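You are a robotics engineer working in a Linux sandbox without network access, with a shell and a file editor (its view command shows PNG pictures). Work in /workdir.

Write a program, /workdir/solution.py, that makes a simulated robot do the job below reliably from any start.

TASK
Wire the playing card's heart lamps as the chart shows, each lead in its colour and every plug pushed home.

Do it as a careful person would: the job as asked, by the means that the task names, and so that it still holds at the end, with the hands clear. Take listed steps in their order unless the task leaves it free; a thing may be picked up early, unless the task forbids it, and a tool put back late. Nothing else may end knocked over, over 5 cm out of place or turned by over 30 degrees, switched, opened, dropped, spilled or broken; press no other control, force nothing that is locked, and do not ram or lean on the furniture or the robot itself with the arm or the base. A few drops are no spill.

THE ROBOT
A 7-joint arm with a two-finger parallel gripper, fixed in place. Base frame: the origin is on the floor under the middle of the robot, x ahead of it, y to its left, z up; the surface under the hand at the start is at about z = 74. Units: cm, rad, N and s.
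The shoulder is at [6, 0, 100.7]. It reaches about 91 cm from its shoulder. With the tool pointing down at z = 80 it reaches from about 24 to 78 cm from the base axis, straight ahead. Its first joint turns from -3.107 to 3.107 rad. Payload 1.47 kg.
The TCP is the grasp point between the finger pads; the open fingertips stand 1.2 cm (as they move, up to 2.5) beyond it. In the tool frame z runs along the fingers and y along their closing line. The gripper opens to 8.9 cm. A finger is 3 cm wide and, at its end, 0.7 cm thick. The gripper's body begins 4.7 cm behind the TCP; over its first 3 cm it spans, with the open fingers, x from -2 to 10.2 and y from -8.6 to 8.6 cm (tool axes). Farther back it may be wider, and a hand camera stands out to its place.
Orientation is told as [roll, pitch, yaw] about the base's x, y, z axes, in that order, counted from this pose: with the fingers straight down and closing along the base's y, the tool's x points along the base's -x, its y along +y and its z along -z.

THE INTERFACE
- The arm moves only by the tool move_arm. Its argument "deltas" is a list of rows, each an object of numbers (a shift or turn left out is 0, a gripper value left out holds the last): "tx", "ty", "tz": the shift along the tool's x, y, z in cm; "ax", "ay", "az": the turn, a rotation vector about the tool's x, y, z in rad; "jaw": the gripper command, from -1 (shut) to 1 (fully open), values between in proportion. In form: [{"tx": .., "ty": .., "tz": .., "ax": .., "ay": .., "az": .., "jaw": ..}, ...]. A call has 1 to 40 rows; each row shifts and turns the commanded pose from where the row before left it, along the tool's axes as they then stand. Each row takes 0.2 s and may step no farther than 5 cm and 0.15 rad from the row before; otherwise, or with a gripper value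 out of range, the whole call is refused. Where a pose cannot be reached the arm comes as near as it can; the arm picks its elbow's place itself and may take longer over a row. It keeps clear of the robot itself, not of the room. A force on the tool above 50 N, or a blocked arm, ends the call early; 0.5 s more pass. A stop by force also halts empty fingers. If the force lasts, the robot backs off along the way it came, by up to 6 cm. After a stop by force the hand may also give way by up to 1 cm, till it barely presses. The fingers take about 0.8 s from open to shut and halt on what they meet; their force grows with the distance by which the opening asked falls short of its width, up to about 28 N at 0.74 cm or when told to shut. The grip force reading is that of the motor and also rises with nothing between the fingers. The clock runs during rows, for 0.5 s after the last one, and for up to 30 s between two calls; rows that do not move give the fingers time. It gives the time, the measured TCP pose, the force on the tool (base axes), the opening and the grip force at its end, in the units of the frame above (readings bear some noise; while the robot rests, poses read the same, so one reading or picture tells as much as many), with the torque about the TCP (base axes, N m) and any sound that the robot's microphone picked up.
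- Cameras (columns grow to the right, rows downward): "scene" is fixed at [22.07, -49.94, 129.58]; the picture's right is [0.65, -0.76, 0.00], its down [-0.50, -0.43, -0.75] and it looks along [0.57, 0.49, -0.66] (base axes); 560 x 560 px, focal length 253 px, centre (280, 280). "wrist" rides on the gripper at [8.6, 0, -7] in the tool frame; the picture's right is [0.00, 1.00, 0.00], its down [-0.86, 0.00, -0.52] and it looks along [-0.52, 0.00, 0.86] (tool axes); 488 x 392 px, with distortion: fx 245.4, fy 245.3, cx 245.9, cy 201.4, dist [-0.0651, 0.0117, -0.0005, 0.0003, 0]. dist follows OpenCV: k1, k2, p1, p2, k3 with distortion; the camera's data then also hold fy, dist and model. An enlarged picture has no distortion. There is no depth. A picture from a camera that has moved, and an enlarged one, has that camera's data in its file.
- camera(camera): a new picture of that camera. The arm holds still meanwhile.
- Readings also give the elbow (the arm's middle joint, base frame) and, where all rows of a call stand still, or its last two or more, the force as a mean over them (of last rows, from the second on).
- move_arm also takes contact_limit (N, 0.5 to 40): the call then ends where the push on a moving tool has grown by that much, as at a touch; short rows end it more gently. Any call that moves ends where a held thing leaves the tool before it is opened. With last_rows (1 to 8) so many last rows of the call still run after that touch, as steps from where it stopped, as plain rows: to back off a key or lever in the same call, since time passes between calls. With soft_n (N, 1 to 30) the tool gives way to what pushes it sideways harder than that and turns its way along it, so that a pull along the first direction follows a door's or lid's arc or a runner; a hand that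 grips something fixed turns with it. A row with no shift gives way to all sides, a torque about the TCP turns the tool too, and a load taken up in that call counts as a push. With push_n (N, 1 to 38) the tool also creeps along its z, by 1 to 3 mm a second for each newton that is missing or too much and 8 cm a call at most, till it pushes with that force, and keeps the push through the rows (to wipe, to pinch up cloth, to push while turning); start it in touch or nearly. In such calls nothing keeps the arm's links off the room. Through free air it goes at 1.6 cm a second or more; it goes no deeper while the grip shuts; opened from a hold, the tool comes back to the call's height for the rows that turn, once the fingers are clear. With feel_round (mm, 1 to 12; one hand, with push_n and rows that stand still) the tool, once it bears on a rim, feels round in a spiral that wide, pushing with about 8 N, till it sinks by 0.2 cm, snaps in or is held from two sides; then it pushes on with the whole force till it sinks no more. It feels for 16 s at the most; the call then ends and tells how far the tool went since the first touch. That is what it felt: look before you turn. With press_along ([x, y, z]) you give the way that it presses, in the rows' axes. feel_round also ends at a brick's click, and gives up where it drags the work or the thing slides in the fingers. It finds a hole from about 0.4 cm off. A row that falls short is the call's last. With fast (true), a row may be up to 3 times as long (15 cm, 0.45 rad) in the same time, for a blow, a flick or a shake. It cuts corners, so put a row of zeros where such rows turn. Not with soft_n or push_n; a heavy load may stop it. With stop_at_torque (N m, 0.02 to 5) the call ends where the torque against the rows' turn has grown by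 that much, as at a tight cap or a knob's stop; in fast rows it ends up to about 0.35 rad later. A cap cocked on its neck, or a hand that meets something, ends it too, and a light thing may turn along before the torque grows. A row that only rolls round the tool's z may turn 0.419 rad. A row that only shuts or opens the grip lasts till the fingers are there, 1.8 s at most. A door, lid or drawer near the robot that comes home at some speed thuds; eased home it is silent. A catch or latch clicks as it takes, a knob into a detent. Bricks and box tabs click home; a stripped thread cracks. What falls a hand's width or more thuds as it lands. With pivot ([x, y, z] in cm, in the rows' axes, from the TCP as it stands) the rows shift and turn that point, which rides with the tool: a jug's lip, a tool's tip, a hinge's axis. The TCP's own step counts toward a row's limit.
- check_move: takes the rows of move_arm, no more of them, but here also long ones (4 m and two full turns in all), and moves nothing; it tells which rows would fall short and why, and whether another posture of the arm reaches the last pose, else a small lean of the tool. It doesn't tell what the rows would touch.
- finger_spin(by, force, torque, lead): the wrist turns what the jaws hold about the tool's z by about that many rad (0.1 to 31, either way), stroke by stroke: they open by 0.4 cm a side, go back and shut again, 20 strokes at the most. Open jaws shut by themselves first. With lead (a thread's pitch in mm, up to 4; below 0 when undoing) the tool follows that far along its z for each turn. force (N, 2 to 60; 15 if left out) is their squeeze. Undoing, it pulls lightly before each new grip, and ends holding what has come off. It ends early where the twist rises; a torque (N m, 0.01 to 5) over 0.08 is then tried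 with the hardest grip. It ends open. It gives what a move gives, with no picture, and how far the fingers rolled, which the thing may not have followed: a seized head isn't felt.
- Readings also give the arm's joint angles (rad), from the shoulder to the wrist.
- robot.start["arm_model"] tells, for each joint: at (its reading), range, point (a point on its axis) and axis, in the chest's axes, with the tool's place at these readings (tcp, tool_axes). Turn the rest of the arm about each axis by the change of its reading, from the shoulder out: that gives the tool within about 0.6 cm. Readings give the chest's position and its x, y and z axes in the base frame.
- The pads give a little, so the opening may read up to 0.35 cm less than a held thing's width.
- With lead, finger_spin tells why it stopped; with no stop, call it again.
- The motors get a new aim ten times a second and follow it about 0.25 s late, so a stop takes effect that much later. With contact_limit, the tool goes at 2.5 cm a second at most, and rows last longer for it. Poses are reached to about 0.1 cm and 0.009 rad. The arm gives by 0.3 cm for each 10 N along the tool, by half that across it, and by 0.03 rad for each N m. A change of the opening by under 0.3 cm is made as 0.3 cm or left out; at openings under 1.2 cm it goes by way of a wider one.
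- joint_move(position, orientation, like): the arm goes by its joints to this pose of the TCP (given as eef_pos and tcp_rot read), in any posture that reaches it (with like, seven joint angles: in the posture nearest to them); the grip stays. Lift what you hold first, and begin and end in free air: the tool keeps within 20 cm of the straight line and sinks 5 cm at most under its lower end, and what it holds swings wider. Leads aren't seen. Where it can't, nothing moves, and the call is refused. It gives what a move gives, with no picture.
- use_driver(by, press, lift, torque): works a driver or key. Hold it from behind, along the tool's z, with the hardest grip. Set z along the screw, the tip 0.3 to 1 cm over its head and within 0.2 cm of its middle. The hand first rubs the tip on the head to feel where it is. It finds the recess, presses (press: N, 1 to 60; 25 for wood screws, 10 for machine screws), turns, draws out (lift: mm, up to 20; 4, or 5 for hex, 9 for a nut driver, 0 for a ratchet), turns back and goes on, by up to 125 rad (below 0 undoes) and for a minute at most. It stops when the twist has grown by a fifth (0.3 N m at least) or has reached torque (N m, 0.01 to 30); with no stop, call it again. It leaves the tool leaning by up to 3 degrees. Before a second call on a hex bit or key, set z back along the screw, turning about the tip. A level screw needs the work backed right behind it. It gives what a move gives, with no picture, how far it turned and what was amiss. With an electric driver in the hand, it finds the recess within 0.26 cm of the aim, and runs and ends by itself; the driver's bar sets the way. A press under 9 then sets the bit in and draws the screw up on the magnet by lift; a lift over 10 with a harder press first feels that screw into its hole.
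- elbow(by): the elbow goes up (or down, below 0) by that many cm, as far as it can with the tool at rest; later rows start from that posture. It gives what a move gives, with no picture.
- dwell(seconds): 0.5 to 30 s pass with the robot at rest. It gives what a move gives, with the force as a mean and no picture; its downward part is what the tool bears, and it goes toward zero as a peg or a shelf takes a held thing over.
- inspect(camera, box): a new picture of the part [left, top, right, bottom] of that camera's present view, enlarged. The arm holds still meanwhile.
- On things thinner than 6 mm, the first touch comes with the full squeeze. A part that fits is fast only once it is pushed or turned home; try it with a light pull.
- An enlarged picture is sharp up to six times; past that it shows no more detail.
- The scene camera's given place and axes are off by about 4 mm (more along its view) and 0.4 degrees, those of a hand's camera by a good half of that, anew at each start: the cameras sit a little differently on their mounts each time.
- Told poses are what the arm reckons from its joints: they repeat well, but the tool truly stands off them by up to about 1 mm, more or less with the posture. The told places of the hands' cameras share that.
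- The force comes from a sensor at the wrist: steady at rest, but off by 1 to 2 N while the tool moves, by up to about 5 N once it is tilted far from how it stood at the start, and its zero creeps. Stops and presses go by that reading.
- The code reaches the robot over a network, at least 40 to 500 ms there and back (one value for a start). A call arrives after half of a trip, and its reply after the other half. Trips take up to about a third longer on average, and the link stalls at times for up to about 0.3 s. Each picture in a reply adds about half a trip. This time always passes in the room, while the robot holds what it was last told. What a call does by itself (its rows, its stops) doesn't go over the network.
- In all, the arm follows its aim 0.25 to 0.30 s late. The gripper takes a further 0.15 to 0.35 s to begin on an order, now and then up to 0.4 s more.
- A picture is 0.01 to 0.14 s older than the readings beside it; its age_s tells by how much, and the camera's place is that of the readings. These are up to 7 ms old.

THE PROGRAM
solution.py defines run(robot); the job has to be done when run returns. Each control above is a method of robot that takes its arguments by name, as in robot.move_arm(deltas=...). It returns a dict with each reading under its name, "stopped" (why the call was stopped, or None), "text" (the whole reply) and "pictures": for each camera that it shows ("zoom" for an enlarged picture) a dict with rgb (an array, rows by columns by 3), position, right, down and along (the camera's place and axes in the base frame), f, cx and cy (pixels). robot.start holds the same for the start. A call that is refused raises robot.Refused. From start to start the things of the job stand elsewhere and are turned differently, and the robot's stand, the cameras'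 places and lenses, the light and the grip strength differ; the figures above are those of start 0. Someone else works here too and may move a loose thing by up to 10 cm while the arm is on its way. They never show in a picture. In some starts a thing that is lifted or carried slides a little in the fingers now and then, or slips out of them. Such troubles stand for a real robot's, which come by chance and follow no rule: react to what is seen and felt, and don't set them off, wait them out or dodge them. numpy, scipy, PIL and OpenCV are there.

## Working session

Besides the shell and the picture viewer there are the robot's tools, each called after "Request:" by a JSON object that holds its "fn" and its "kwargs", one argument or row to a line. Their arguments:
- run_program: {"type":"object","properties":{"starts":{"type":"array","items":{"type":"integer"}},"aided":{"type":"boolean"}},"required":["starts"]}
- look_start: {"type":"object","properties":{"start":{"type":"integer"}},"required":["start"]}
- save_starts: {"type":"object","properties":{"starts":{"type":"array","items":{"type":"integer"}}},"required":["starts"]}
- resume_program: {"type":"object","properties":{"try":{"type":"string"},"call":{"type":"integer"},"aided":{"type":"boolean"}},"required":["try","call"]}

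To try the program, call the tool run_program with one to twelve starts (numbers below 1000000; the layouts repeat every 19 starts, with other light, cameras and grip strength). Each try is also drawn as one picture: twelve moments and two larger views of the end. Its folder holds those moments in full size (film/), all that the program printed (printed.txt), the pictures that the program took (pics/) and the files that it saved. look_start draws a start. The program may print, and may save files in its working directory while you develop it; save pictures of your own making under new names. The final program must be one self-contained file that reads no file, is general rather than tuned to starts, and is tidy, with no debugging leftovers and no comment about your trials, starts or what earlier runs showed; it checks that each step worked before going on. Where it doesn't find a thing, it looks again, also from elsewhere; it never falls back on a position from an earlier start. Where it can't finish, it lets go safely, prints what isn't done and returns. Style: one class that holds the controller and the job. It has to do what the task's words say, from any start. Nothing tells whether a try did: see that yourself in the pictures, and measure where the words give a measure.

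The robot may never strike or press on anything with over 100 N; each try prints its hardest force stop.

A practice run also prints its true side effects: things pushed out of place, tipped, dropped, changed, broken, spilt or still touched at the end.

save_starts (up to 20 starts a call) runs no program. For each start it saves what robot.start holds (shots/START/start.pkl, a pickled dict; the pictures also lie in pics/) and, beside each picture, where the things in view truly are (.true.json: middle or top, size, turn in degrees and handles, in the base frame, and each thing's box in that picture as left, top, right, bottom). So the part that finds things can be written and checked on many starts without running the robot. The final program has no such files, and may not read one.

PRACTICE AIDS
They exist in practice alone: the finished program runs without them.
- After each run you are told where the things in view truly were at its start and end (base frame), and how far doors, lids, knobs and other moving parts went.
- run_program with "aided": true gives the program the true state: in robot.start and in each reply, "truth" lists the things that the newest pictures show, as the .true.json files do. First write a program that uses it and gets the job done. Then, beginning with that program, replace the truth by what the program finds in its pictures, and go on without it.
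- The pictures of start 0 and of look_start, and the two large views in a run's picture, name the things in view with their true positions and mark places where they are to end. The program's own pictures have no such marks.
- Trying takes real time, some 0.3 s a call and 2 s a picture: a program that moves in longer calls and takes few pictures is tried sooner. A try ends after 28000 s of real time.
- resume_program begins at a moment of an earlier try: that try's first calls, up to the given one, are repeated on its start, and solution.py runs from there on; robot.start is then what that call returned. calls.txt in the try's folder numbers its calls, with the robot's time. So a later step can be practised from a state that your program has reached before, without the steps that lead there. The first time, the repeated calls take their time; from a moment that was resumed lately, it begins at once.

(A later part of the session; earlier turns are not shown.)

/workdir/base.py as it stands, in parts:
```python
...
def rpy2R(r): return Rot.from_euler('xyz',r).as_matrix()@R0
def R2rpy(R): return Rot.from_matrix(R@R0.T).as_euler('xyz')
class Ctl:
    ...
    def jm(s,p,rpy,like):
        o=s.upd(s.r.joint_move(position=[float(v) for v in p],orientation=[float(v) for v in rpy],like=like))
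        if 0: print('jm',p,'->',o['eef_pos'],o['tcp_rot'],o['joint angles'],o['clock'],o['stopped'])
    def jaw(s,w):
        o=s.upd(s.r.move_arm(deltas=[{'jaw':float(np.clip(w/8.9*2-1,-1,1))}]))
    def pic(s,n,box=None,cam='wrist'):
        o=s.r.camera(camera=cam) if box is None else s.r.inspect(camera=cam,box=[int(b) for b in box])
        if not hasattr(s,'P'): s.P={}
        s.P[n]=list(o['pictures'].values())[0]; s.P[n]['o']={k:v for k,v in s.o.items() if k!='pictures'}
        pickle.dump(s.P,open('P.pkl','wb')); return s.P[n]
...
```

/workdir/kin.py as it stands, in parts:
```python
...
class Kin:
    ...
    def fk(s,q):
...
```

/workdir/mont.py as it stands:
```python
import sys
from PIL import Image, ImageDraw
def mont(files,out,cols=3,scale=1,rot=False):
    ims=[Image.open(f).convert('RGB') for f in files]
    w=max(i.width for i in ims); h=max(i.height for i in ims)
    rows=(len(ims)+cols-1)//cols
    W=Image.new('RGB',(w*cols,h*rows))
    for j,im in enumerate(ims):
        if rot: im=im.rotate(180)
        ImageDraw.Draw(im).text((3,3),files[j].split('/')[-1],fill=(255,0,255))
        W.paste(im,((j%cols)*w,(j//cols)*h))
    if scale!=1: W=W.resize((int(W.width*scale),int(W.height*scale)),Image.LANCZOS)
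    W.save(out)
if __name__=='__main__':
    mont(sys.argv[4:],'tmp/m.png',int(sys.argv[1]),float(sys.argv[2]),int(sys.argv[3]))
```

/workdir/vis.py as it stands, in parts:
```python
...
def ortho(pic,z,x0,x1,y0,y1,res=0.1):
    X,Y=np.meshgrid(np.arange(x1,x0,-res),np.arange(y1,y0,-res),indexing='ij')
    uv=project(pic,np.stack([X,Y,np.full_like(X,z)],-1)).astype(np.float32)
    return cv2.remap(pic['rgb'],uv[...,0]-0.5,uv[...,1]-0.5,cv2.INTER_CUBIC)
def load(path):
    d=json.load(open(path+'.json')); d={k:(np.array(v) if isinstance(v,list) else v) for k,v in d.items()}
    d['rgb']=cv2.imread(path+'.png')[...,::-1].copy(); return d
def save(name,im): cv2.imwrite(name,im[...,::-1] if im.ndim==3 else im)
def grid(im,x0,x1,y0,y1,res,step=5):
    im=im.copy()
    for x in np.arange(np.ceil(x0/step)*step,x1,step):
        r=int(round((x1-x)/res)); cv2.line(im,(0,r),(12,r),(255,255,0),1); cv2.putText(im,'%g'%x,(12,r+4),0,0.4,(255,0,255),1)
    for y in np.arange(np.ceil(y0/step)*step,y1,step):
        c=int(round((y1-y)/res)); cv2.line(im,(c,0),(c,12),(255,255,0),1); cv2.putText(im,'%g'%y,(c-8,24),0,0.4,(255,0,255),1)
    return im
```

Request:
{"fn": "resume_program", "kwargs": {
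  "try": "007_start0",
  "call": 20
}}

```text
start 0: the program ran to its end; ended at 54 s after 28 calls; force stops 0; side effects: none; picture: runs/010_start0/film.png
truly, at the start (base frame, cm): red lead middle [64.6, 31.9, 74.2]; red plug middle [76.5, 29.9, 74.6], turned -110.0 degrees; red plug middle [75.0, 25.7, 74.6], turned -110.0 degrees; blue lead middle [69.3, -31.5, 74.5]; blue plug middle [80.9, -35.1, 74.6], turned -119.0 degrees; blue plug middle [78.8, -38.9, 74.6], turned -119.0 degrees; green lead middle [50.8, -34.2, 74.3]; green plug middle [63.2, -33.7, 74.6], turned -102.0 degrees; green plug middle [62.4, -38.2, 74.6], turned -98.0 degrees; green lead middle [63.2, -39.9, 74.2]; green plug middle [74.1, -45.5, 74.6], turned -127.0 degrees; green plug middle [71.5, -49.0, 74.6], turned -127.0 degrees; green lead middle [52.3, 17.3, 74.2]; green plug middle [64.1, 19.5, 74.6], turned -82.0 degrees; green plug middle [64.7, 15.2, 74.6], turned -82.0 degrees; green lead middle [66.6, 42.3, 74.2]
truly, at the end (base frame, cm): red lead middle [64.6, 31.9, 74.2]; red plug middle [76.5, 29.9, 74.6], turned -110.0 degrees; red plug middle [75.0, 25.7, 74.6], turned -110.0 degrees; blue lead middle [69.3, -31.5, 74.5]; blue plug middle [80.9, -35.1, 74.6], turned -119.0 degrees; blue plug middle [78.8, -38.9, 74.6], turned -119.0 degrees; green lead middle [50.8, -34.2, 74.3]; green plug middle [63.2, -33.7, 74.6], turned -102.0 degrees; green plug middle [62.4, -38.2, 74.6], turned -98.0 degrees; green lead middle [63.2, -39.9, 74.2]; green plug middle [74.1, -45.5, 74.6], turned -127.0 degrees; green plug middle [71.5, -49.0, 74.6], turned -127.0 degrees; green lead middle [55.8, 13.2, 75.7]; green plug middle [55.2, 5.7, 76.0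], turned -90.0 degrees; green plug middle [69.4, 9.8, 75.4], turned -88.0 degrees; green lead middle [66.6, 42.3, 74.2]
[53.09  5.87 78.19] 21.3
clock: 25.5
eef_pos: [54.88, 5.7, 78.11]
tcp_rot: [-0.009, 0.063, -0.005]
force: [-0.6, -0.3, -0.4]
mean force: [-8.61, -1.67, 1.64]
ft_torque: [-0.01, -0.06, 0.01]
opening: 1.15
gripper_force: 27.9
joint angles: [0.073, 0.398, 0.044, 2.091, -0.026, 0.717, -3.0]
elbow: [22.1, 1.4, 125.71]
joints allow a turn about the tool's z of: [6.283, -0.698]
the tool went since the first touch: [1.13, 0.0, 0.07]
chest position: [-0.01, 0.01, 100.7]
chest axes: [[1.0, 0.0, 0.0], [0.0, 1.0, 0.0], [0.0, 0.0, 1.0]]
heard: snap
stopped in row 3: it sank and bears again, or is held from two sides; the commanded
[54.88, 5.7, 78.11] [-0.7, -0.2, 0.0]
[54.87, 5.7, 78.1] [2.7, 0.0, -1.8] None
[54.87, 5.7, 78.1] [5.9, -0.2, -3.5] None
[54.84, 5.7, 78.09] [8.7, -0.1, -4.9] None
[54.84  5.7  78.09]
clock: 47.9
eef_pos: [69.44, 9.39, 78.64]
tcp_rot: [0.002, -0.002, 0.0]
force: [-0.1, -0.3, 0.1]
mean force: [-7.01, -0.6, 1.25]
ft_torque: [0.04, -0.02, 0.02]
opening: 0.0
gripper_force: 20.8
joint angles: [0.063, 0.791, 0.113, 1.426, -0.098, 0.929, -2.941]
elbow: [30.39, 2.09, 117.61]
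joints allow a turn about the tool's z of: [6.283, -0.349]
the tool went since the first touch: [0.5, 0.01, 0.76]
chest position: [-0.01, 0.01, 100.7]
chest axes: [[1.0, 0.0, 0.0], [0.0, 1.0, 0.0], [0.0, 0.0, 1.0]]
stopped in row 3: the held thing left the tool; the commanded pose is now the measured one
[69.43  9.39 78.62]
```

```bash
cd /workdir; python3 mont.py 4 0.9 0 $(ls runs/010_start0/pics/*.png | tail -n 7)
```

```text
(no output)
```

View /workdir/tmp/m.png

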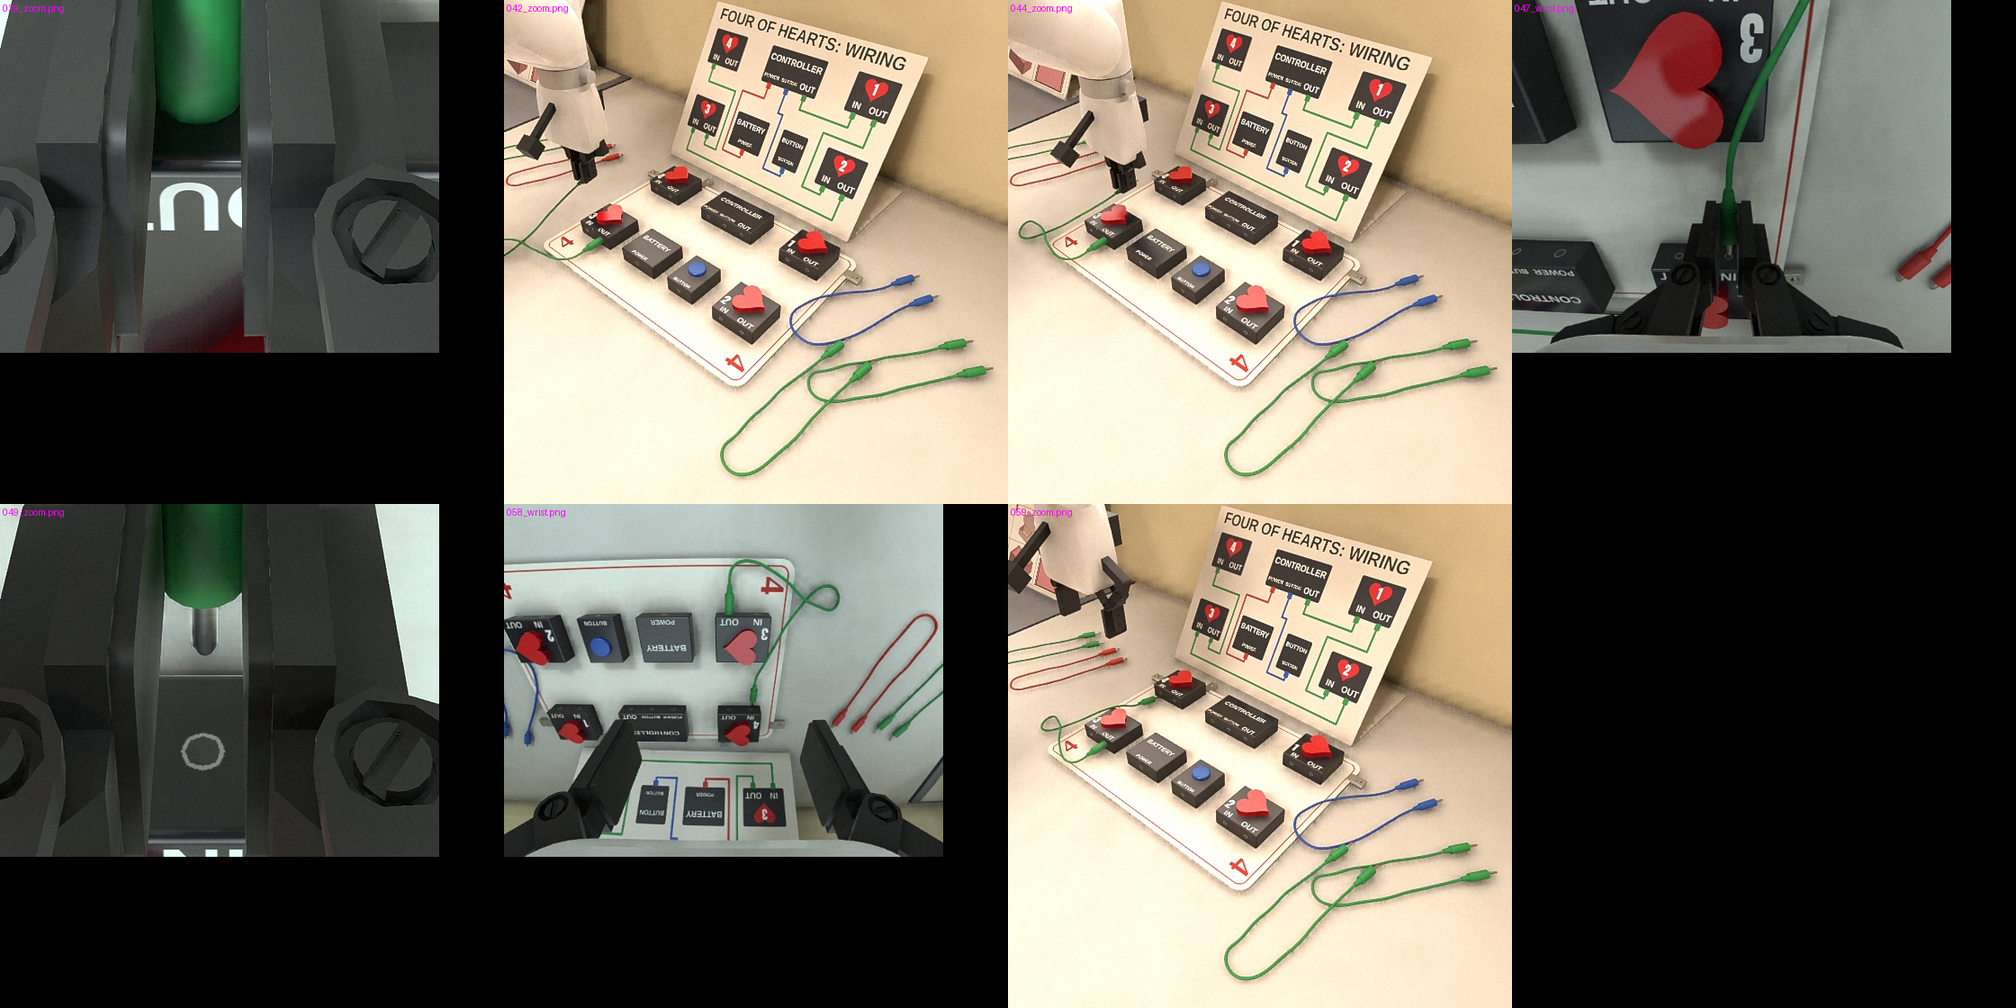

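```bash
cd /workdir; python3 -c "
import pickle,json,numpy as np
for s in (1,7):
    P=pickle.load(open(f'runs/006_start{s}/P.pkl','rb'))
    for k,p in list(P.items())[:12]: print(s,k,p['o']['eef_pos'],p['o']['tcp_rot'],p['o']['joint angles'])
for i in range(19):
    t=json.load(open(f'shots/{i}/pics/000_scene.true.json'))['things']+json.load(open(f'shots/{i}/pics/000_wrist.true.json'))['things']
    L={tuple(x['centre']):x for x in t if 'lead' in x['name']}
    print(i,[round(min(np.hypot(c[0]-6,c[1]) for c in x['corners'])) for x in L.values()], 'minx',min(c[0] for x in L.values() for c in x['corners']),'y',min(c[1] for x in L.values() for c in x['corners']),max(c[1] for x in L.values() for c in x['corners']))
from vis import *
p=pickle.load(open('shots/4/start.pkl','rb'))['pictures']['scene']; q=pickle.load(open('shots/0/start.pkl','rb'))['pictures']['scene']
a=(10,110,-130,90)
save('tmp/m.png',np.vstack([grid(ortho(x,74,*a,0.2),*a,0.2,10) for x in (p,q)]))
"
```

```text
1 card [52.04, 0.02, 97.98] [-0.005, 0.002, 0.0] [-1.304, 1.115, 1.899, 1.955, -1.026, 1.681, -2.386]
1 v0 [50.96, -1.62, 81.93] [0.007, -0.002, 0.002] [-1.382, 1.297, 1.616, 2.194, -1.319, 1.443, -2.34]
1 v1 [48.07, -1.9, 80.09] [-0.004, -0.002, -0.002] [-1.461, 1.299, 1.595, 2.306, -1.354, 1.408, -2.311]
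1 v2 [53.96, -1.78, 87.95] [0.005, 0.004, 0.0] [-1.302, 1.23, 1.702, 2.03, -1.201, 1.532, -2.396]
1 v3 [51.04, 12.64, 81.9] [-0.005, 0.0, 0.0] [-1.014, 1.25, 1.578, 2.128, -1.293, 1.414, -2.051]
1 v4 [47.96, 10.3, 80.12] [0.0, -0.003, 0.0] [-1.147, 1.257, 1.571, 2.269, -1.33, 1.368, -2.044]
1 v5 [66.07, 12.64, 82.91] [-0.001, 0.002, 0.002] [-0.635, 1.29, 1.456, 1.477, -1.278, 1.489, -2.332]
1 v6 [68.94, 9.17, 87.05] [0.007, 0.0, -0.001] [-0.613, 1.262, 1.489, 1.312, -1.246, 1.569, -2.452]
1 v7 [66.02, -1.79, 82.99] [0.002, -0.002, -0.005] [-0.923, 1.299, 1.485, 1.55, -1.295, 1.492, -2.534]
1 v8 [68.94, 1.16, 87.02] [-0.005, -0.005, 0.004] [-0.764, 1.25, 1.487, 1.36, -1.246, 1.559, -2.564]
1 v9 [66.04, -13.61, 82.99] [-0.002, 0.007, 0.002] [-1.058, 1.309, 1.477, 1.459, -1.3, 1.517, -2.763]
1 v10 [51.02, -13.93, 81.92] [0.0, -0.002, 0.0] [-1.583, 1.285, 1.592, 2.115, -1.316, 1.438, -2.623]
7 card [52.02, -0.02, 98.03] [0.002, -0.004, -0.002] [-1.307, 1.129, 1.908, 1.958, -1.035, 1.682, -2.381]
7 v0 [50.85, 3.59, 81.97] [-0.004, 0.005, -0.004] [-1.258, 1.262, 1.604, 2.187, -1.295, 1.426, -2.225]
7 v1 [48.0, 3.52, 80.01] [0.0, -0.004, 0.007] [-1.333, 1.269, 1.583, 2.306, -1.339, 1.377, -2.196]
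7 v2 [54.1, 3.53, 87.97] [0.005, 0.002, 0.0] [-1.189, 1.211, 1.691, 2.026, -1.192, 1.515, -2.293]
7 v3 [51.05, 17.95, 81.94] [-0.007, 0.0, -0.004] [-0.857, 1.223, 1.548, 2.059, -1.274, 1.396, -1.965]
7 v4 [47.95, 15.66, 79.99] [0.009, 0.002, -0.002] [-0.988, 1.234, 1.541, 2.211, -1.309, 1.342, -1.951]
7 v5 [66.02, 18.05, 82.93] [-0.004, 0.007, 0.005] [-0.499, 1.286, 1.431, 1.398, -1.262, 1.494, -2.283]
7 v6 [68.94, 14.72, 87.12] [0.002, -0.01, 0.0] [-0.49, 1.239, 1.443, 1.265, -1.222, 1.546, -2.393]
7 v7 [66.07, 3.57, 83.01] [-0.003, 0.0, 0.002] [-0.826, 1.26, 1.449, 1.545, -1.258, 1.464, -2.459]
7 v8 [68.97, 6.4, 87.03] [-0.001, 0.002, 0.0] [-0.663, 1.239, 1.466, 1.332, -1.225, 1.555, -2.494]
7 v9 [66.03, -8.25, 82.92] [-0.003, 0.002, 0.002] [-1.005, 1.274, 1.452, 1.52, -1.269, 1.475, -2.662]
7 v10 [50.96, -8.49, 82.03] [0.003, -0.002, 0.0] [-1.511, 1.251, 1.593, 2.166, -1.29, 1.407, -2.505]
0 [60, 63, 48, 61, 41, 69] minx 42.5 y -47.6 47.6
1 [42, 63, 54, 75, 47, 59] minx 38.2 y -60.7 30.3
2 [61, 46, 73, 55, 48, 65] minx 42.5 y -48.7 46.9
3 [59, 66, 51, 72, 38, 61] minx 39.1 y -57.9 48.0
4 [47, 44, 61, 56, 53, 59] minx 37.2 y -39.5 47.9
5 [52, 58, 66, 64, 45, 52] minx 44.3 y -50.8 37.5
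6 [64, 66, 67, 46, 60, 69] minx 39.7 y -45.9 60.8
7 [44, 47, 62, 72, 57, 73] minx 42.7 y -56.7 59.3
8 [64, 44, 61, 65, 47, 52] minx 40.8 y -40.7 48.6
9 [47, 55, 59, 65, 53, 66] minx 45.2 y -53.3 45.3
10 [65, 52, 70, 73, 38, 65] minx 40.6 y -57.8 41.5
11 [50, 52, 62, 65, 57, 58] minx 41.0 y -52.9 38.2
12 [53, 50, 65, 67, 35, 56] minx 39.6 y -53.0 38.1
13 [47, 65, 60, 64, 52, 66] minx 42.2 y -55.9 36.7
14 [67, 50, 66, 49, 66, 60] minx 42.1 y -45.3 44.5
15 [48, 73, 53, 66, 62, 69] minx 39.8 y -59.4 44.1
16 [45, 71, 53, 71, 44, 68] minx 41.0 y -61.8 50.1
17 [52, 46, 61, 59, 51, 71] minx 42.5 y -53.8 43.9
18 [49, 42, 65, 67, 52, 73] minx 40.1 y -56.2 44.6
```

View /workdir/tmp/m.png

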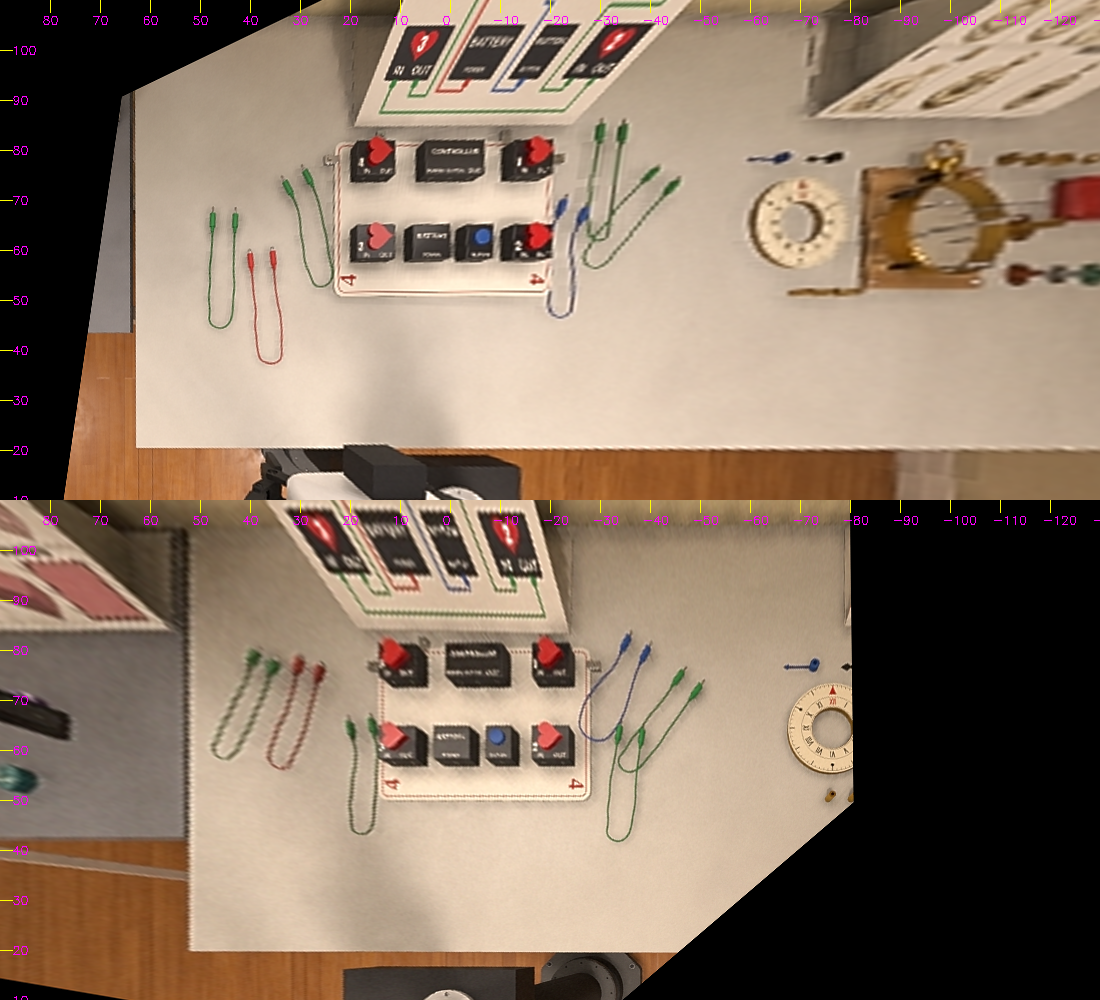

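```bash
cd /workdir && ls && cat base.py && cat kin.py && cat vis.py && cat mont.py && cat t2.py
```

```text
base.py
ex1.py
ex2.py
ex3.py
ex4.py
ex5.py
ex6.py
ex7.py
kin.py
mont.py
pics
runs
shots
solution.py
start0
t1.py
t2.py
t3.py
tmp
vis.py
import numpy as np, cv2, pickle
from scipy.spatial.transform import Rotation as Rot
R0=np.diag([-1.,1.,-1.])
def rpy2R(r): return Rot.from_euler('xyz',r).as_matrix()@R0
def R2rpy(R): return Rot.from_matrix(R@R0.T).as_euler('xyz')
class Ctl:
    def __init__(s,robot):
        s.r=robot; s.upd(robot.start); s.n=0
    def upd(s,o):
        s.o=o; s.p=np.array(o['eef_pos'],float); s.R=rpy2R(o['tcp_rot']); return o
    def rows(s,p,R,step=4.5,turn=0.14,p0=None,R0_=None):
        p0=s.p if p0 is None else p0; Ra=s.R if R0_ is None else R0_
        rv=Rot.from_matrix(Ra.T@R).as_rotvec(); d=np.array(p)-p0
        n=max(1,int(np.ceil(max(np.linalg.norm(d)/step,np.linalg.norm(rv)/turn))))
        out=[]
        for i in range(n):
            Ri=Ra@Rot.from_rotvec(rv*i/n).as_matrix(); t=Ri.T@d/n; a=rv/n
            out.append(dict(tx=t[0],ty=t[1],tz=t[2],ax=a[0],ay=a[1],az=a[2]))
        return [{k:float(v) for k,v in r.items()} for r in out]
    def go(s,p,R,jaw=None,**kw):
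        rows=s.rows(p,R,kw.pop('step',4.5))
        if jaw is not None: rows[0]['jaw']=jaw
        while rows:
            o=s.upd(s.r.move_arm(deltas=rows[:40],**kw)); rows=rows[40:]
            if o['stopped']: print('STOP',o['stopped']); break
        if 0: print('go',np.round(p,2),'->',o['eef_pos'],o['tcp_rot'],o['force'],o['joint angles'],o['clock'])
        return o
    def save(s,name,pic):
        pickle.dump(pic,open(name+'.pkl','wb'))
    def jm(s,p,rpy,like):
        o=s.upd(s.r.joint_move(position=[float(v) for v in p],orientation=[float(v) for v in rpy],like=like))
        if 0: print('jm',p,'->',o['eef_pos'],o['tcp_rot'],o['joint angles'],o['clock'],o['stopped'])
    def jaw(s,w):
        o=s.upd(s.r.move_arm(deltas=[{'jaw':float(np.clip(w/8.9*2-1,-1,1))}]))
    def pic(s,n,box=None,cam='wrist'):
        o=s.r.camera(camera=cam) if box is None else s.r.inspect(camera=cam,box=[int(b) for b in box])
        if not hasattr(s,'P'): s.P={}
        s.P[n]=list(o['pictures'].values())[0]; s.P[n]['o']={k:v for k,v in s.o.items() if k!='pictures'}
        pickle.dump(s.P,open('P.pkl','wb')); return s.P[n]
    def zoom(s,n,P,k,cam='wrist'):
        if cam=='wrist':
            q=s.R.T@(np.array(P)-s.p)-[8.6,0,-7]; z=q@[-.52,0,.854]; u=245.9+245.4*q[1]/z; v=201.4+245.4*(q@[-.854,0,-.52])/z; w,h=244/k,196/k
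        else:
            c=s.r.start['pictures']['scene']; d=np.array(P)-c['position']; u=280+c['f']*(d@c['right'])/(d@c['along']); v=280+c['f']*(d@c['down'])/(d@c['along']); w=h=280/k
        W,H=(488,392) if cam=='wrist' else (560,560); u=np.clip(u,w,W-w); v=np.clip(v,h,H-h)
        return s.pic(n,[u-w,v-h,u+w,v+h],cam)
import numpy as np, pickle
from scipy.spatial.transform import Rotation as Rot
from base import *
class Kin:
    def __init__(s,st):
        m=st['arm_model']; s.at=np.array(m['at']); s.rng=np.array(m['range']); c=np.array(st['chest position'])
        s.pt=np.array(m['point'])+c; s.ax=np.array(m['axis']); s.ax/=np.linalg.norm(s.ax,axis=1)[:,None]
        s.tcp=np.array(m['tcp'])+c; s.R=np.array(m['tool_axes']).T
    def fk(s,q):
        R=np.eye(3); t=np.zeros(3); P=[];A=[]
        for i in range(7):
            p=R@s.pt[i]+t; a=R@s.ax[i]; P.append(p);A.append(a)
            Ri=Rot.from_rotvec(a*(q[i]-s.at[i])).as_matrix()
            R=Ri@R; t=Ri@(t-p)+p
        p=R@s.tcp+t; A=np.array(A);P=np.array(P)
        J=np.vstack([np.cross(A,p-P).T,A.T*30])
        return p,R@s.R,J,P
    def ik(s,p,R,q0,it=100):
        q=np.array(q0,float)
        for k in range(it):
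            pp,RR,J,_=s.fk(q)
            e=np.r_[p-pp,Rot.from_matrix(R@RR.T).as_rotvec()*30]
            if np.linalg.norm(e)<0.01: break
            dq=J.T@np.linalg.solve(J@J.T+1.0*np.eye(6),e)
            dq*=min(1,0.3/np.abs(dq).max())
            q=np.clip(q+dq,s.rng[:,0],s.rng[:,1])
        return q,np.linalg.norm(e)
if __name__=='__main__':
    st=pickle.load(open('shots/0/start.pkl','rb')); k=Kin(st)
    print(k.fk([-0.848, 0.494, 0.909, 1.861, -0.461, 1.016, -2.883])[:2])
    print(k.fk(np.zeros(7))[3],k.fk(np.zeros(7))[:2])
    for z in (77,85,95):
      for tilt in (0,0.1,0.2,0.3,0.4,0.5,0.7,0.9):
        q=[0,0.5,0,1.5,0,1.0,-2.8]
        for x in np.arange(60,100,0.5):
            q2,e=k.ik(np.array([x,0,z]),rpy2R([0,-tilt,0])@Rot.from_rotvec([0,0,0.4]).as_matrix(),q)
            if e>0.05: break
            q=q2
        print(z,tilt,x-0.5,np.round(q,2))
    for i in range(0,19,3):
        st=pickle.load(open(f'shots/{i}/start.pkl','rb')); print(st['joint angles'],st['arm_model']['point'][0])
import numpy as np, cv2, pickle, json
def project(pic,P):
    d=np.asarray(P,float)-pic['position']
    z=d@pic['along']; z=np.where(z>1e-3,z,1e-3); x=d@pic['right']/z; y=d@pic['down']/z
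    if 'dist' in pic:
        k1,k2,p1,p2,k3=pic['dist']; r2=np.minimum(x*x+y*y,4); g=1+k1*r2+k2*r2**2+k3*r2**3
        x,y=x*g+2*p1*x*y+p2*(r2+2*x*x), y*g+p1*(r2+2*y*y)+2*p2*x*y
    return np.stack([pic['f']*x+pic['cx'],pic.get('fy',pic['f'])*y+pic['cy']],-1)
def ray(pic,uv):
    uv=np.asarray(uv,float)
    x=(uv[...,0]-pic['cx'])/pic['f']; y=(uv[...,1]-pic['cy'])/pic.get('fy',pic['f'])
    if 'dist' in pic:
        u=cv2.undistortPoints(np.stack([x,y],-1).reshape(-1,1,2),np.eye(3),np.array(pic['dist'])).reshape(x.shape+(2,)); x,y=u[...,0],u[...,1]
    return x[...,None]*pic['right']+y[...,None]*pic['down']+pic['along']
def onz(pic,uv,z):
    r=ray(pic,uv); return pic['position']+r*((z-pic['position'][2])/r[...,2])[...,None]
def ortho(pic,z,x0,x1,y0,y1,res=0.1):
    X,Y=np.meshgrid(np.arange(x1,x0,-res),np.arange(y1,y0,-res),indexing='ij')
    uv=project(pic,np.stack([X,Y,np.full_like(X,z)],-1)).astype(np.float32)
    return cv2.remap(pic['rgb'],uv[...,0]-0.5,uv[...,1]-0.5,cv2.INTER_CUBIC)
def load(path):
    d=json.load(open(path+'.json')); d={k:(np.array(v) if isinstance(v,list) else v) for k,v in d.items()}
    d['rgb']=cv2.imread(path+'.png')[...,::-1].copy(); return d
def save(name,im): cv2.imwrite(name,im[...,::-1] if im.ndim==3 else im)
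def grid(im,x0,x1,y0,y1,res,step=5):
    im=im.copy()
    for x in np.arange(np.ceil(x0/step)*step,x1,step):
        r=int(round((x1-x)/res)); cv2.line(im,(0,r),(12,r),(255,255,0),1); cv2.putText(im,'%g'%x,(12,r+4),0,0.4,(255,0,255),1)
    for y in np.arange(np.ceil(y0/step)*step,y1,step):
        c=int(round((y1-y)/res)); cv2.line(im,(c,0),(c,12),(255,255,0),1); cv2.putText(im,'%g'%y,(c-8,24),0,0.4,(255,0,255),1)
    return im
import sys
from PIL import Image, ImageDraw
def mont(files,out,cols=3,scale=1,rot=False):
    ims=[Image.open(f).convert('RGB') for f in files]
    w=max(i.width for i in ims); h=max(i.height for i in ims)
    rows=(len(ims)+cols-1)//cols
    W=Image.new('RGB',(w*cols,h*rows))
    for j,im in enumerate(ims):
        if rot: im=im.rotate(180)
        ImageDraw.Draw(im).text((3,3),files[j].split('/')[-1],fill=(255,0,255))
        W.paste(im,((j%cols)*w,(j//cols)*h))
    if scale!=1: W=W.resize((int(W.width*scale),int(W.height*scale)),Image.LANCZOS)
    W.save(out)
if __name__=='__main__':
    mont(sys.argv[4:],'tmp/m.png',int(sys.argv[1]),float(sys.argv[2]),int(sys.argv[3]))
from vis import *
def facepatch(pic,x,y,z,hy,hz,res=0.02):
    Z,Y=np.meshgrid(z+np.arange(hz,-hz-1e-6,-res),y+np.arange(hy,-hy-1e-6,-res),indexing='ij')
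    uv=project(pic,np.stack([np.full_like(Y,x),Y,Z],-1)).astype(np.float32)
    return cv2.remap(pic['rgb'],uv[...,0]-0.5,uv[...,1]-0.5,cv2.INTER_CUBIC),Y,Z
def ring(pic,x,y,z,r):
    im,Y,Z=facepatch(pic,x,y,z,1.1,1.0); g=im.astype(np.float32).mean(2)
    yy,xx=np.mgrid[-22:23,-22:23]*0.02; rr=np.hypot(yy,xx)
    best=(-1,)
    for r in np.arange(0.2,0.38,0.01):
        T=np.exp(-((rr-r)/0.04)**2).astype(np.float32)
        s=cv2.matchTemplate(g,T,cv2.TM_CCOEFF_NORMED); i,j=np.unravel_index(s.argmax(),s.shape)
        if s[i,j]>best[0]: best=(s[i,j],r,np.array([x,Y[i+22,j+22],Z[i+22,j+22]]))
    return best
for st,y0 in ((1,-1.79),(7,3.56)):
    P=pickle.load(open(f'runs/006_start{st}/P.pkl','rb'))
    for name,x,y,vs in (('BP',56.5,3.8,(0,1,2)),('BB',56.5,-5,(0,1,2)),('3IN',56.5,16.2,(3,4)),('3OUT',56.5,12.8,(3,4)),('4IN',72.5,16.2,(5,6)),('4OUT',72.5,12.8,(5,6)),('CP',72.5,3.5,(7,8,0)),('CB',72.5,0,(7,8,0)),('CO',72.5,-3.5,(7,8,0)),('1IN',72.5,-12.8,(9,)),('1OUT',72.5,-16.2,(9,)),('2IN',56.5,-12.8,(10,)),('2OUT',56.5,-16.2,(10,))):
        A=np.zeros((3,3));b=np.zeros(3); info=[]
        for v in vs:
            p=P[f'v{v}']; s,r,Q=ring(p,x,y+y0,75.9,0.27); d=Q-p['position']; d/=np.linalg.norm(d); M=np.eye(3)-np.outer(d,d); A+=M; b+=M@Q; info.append((round(float(s),2),round(float(r),2),*np.round(Q[1:]-[y0,0],2).tolist()))
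        print(st,name,np.round(np.linalg.solve(A,b)-[0,y0,0],2) if len(vs)>1 else '',info)
    ims=[]
    for k in P:
        if k.startswith('pl'):
            t=P[k]['t']; a=np.radians(t['yaw']+90); d=np.array([np.cos(a),np.sin(a),0]); n=np.array([-d[1],d[0],0])
            S,N=np.meshgrid(np.arange(3.5,-3.5,-0.01),np.arange(1.2,-1.2,-0.01),indexing='ij')
            uv=project(P[k],np.array(t['centre'])+S[...,None]*d+N[...,None]*n).astype(np.float32)
            im=cv2.remap(P[k]['rgb'],uv[...,0]-0.5,uv[...,1]-0.5,cv2.INTER_CUBIC); im=(255*(im/255.)**0.7).astype(np.uint8)
            for i in range(0,700,50): cv2.line(im,(0,i),(240 if i%100==50 else 20,i),(255,255,0),1)
            for i in (60,120,180): cv2.line(im,(i,0),(i,700),(255,255,0),1)
            ims.append(im)
    save(f'tmp/m{st}.png',np.hstack(ims))
save('tmp/m.png',np.hstack([cv2.imread(f'tmp/m{s}.png')[...,::-1] for s in (1,7)]))
```

View /workdir/start0/pics/000_scene.png

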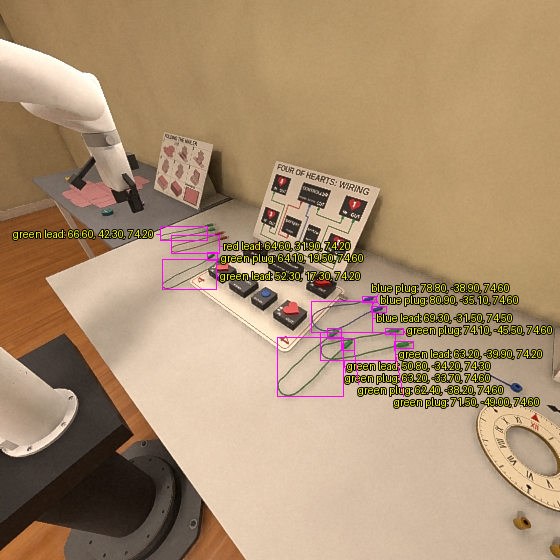

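View /workdir/start0/pics/000_wrist.png

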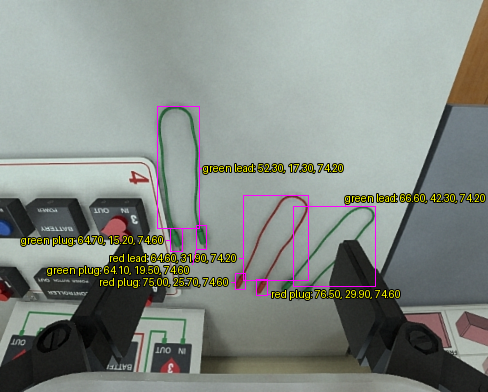

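```bash
cd /workdir && cat > ex8.py <<'EOF'
def solve(k,p,R,q,hold):
    q=np.array(q,float); free=[i for i in range(7) if i!=hold]
    for it in range(60):
        pp,RR,J,_=k.fk(q); J=J[:,free]
        e=np.r_[p-pp,Rot.from_matrix(R@RR.T).as_rotvec()*30]
        if np.linalg.norm(e)<0.01: return q
        dq=J.T@np.linalg.solve(J@J.T+0.5*np.eye(6),e); q[free]+=dq*min(1,0.3/np.abs(dq).max())
    return None
def posture(k,p,R):
    az=np.arctan2(p[1],p[0]-6); yaw=np.arctan2(-R[0,1],R[1,1])
    q=solve(k,p,R,[az,0.4,0,1.5,0,1.2,np.pi+az-yaw],2)
    if q is None: return None
    q[6]=(q[6]+np.pi)%(2*np.pi)-np.pi
    return q
def eyepose(eye,th):
    R=Rot.from_euler('y',-th).as_matrix()@rpy2R([0,0,np.pi])
    return np.array(eye)-R@[8.6,0,-7],R
def run(robot):
    c=Ctl(robot); k=Kin(robot.start)
    c.jaw(4.0)
    c.pic('fing',[146,190,346,350]); c.pic('fing0')
    c.jaw(0)
    def at(eye,th):
        p,R=eyepose(eye,th); q=posture(k,p,R)
        c.jm(p,R2rpy(R),[float(v) for v in q]); print(np.round(q,2),c.o['joint angles'],c.o['clock'],c.o['eef_pos'],np.round(p,2))
    for nm,y,ths in (('L',30,(0,0.63)),('C',0,(0.63,0)),('R',-30,(0,0.63))):
        for th in ths:
            at((52,y,115),th)
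            c.pic(f'{nm}{th}a',[0,0,280,225]); c.pic(f'{nm}{th}b',[208,0,488,225])
        if nm=='C':
            at((48,0,108),1.2); c.pic('chart',[104,0,384,225])
EOF
python3 - <<'EOF'
import re
src=open('base.py').read()+'\n'+open('kin.py').read().split("if __name__")[0].replace('from base import *','')+'\n'+open('ex8.py').read()
open('solution.py','w').write(src)
exec(src)
st=pickle.load(open('shots/0/start.pkl','rb')); k=Kin(st)
print(k.rng)
for e,th in (((52,30,115),0),((52,30,115),.63),((52,0,115),0),((52,0,115),.63),((48,0,108),1.2),((52,30,120),0),((52,30,125),0)):
    p,R=eyepose(e,th); print(e,th,np.round(p,1),np.round(posture(k,p,R),2))
EOF
```

```text
[[-3.05433  3.05433]
 [-2.02458  2.05949]
 [-3.05433  3.05433]
 [-0.05236  3.15905]
 [-3.05433  3.05433]
 [-1.65806  3.10669]
 [-3.05433  3.05433]]
(52, 30, 115) 0 [ 43.4  30.  108. ] [ 0.68  0.    0.    1.71 -0.    1.42  0.68]
(52, 30, 115) 0.63 [ 49.2  30.  104.3] [ 0.73 -0.16  0.    2.18 -0.64  0.72  1.13]
(52, 0, 115) 0 [ 43.4   0.  108. ] [-0.   -0.35  0.    2.07  0.    1.42 -0.  ]
(52, 0, 115) 0.63 [ 49.2   0.  104.3] [-0.   -0.58  0.    2.61  0.    0.48 -0.  ]
(48, 0, 108) 1.2 [51.4  0.  97.4] [-0.   -0.07  0.    2.95 -0.   -0.93  0.  ]
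(52, 30, 120) 0 [ 43.4  30.  113. ] [ 0.68  0.03  0.    1.54 -0.    1.57  0.68]
(52, 30, 125) 0 [ 43.4  30.  118. ] [0.68 0.09 0.   1.32 0.   1.74 0.68]
```

```bash
cd /workdir && sed -i 's/at((52,y,115),th)/at((54,y,119),th)/; s/at((48,0,108),1.2)/at((60,0,116),1.1)/; s/c.jm(p,R2rpy(R),\[float(v) for v in q\]); print(.*/c.jm(p,R2rpy(R),[float(v) for v in q]); open("log.txt","a").write(str((np.round(q,2),c.o["joint angles"],c.o["clock"]))+"\\n")/' ex8.py && python3 - <<'EOF'
src=open('base.py').read()+'\n'+open('kin.py').read().split("if __name__")[0].replace('from base import *','')+'\n'+open('ex8.py').read()
open('solution.py','w').write(src)
exec(src)
st=pickle.load(open('shots/0/start.pkl','rb')); k=Kin(st)
for e,th in (((54,30,119),0),((54,30,119),.63),((54,0,119),.63),((60,0,116),1.1)):
    p,R=eyepose(e,th); print(e,th,np.round(p,1),np.round(posture(k,p,R),2))
EOF
```

```text
(54, 30, 119) 0 [ 45.4  30.  112. ] [ 0.65  0.08  0.    1.51 -0.    1.55  0.65]
(54, 30, 119) 0.63 [ 51.2  30.  108.3] [ 0.71 -0.13  0.    2.06 -0.57  0.8   1.02]
(54, 0, 119) 0.63 [ 51.2   0.  108.3] [-0.   -0.53  0.    2.46  0.    0.58 -0.  ]
(60, 0, 116) 1.1 [ 62.3   0.  105.2] [-0.   -0.09  0.    2.52 -0.   -0.38  0.  ]
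```

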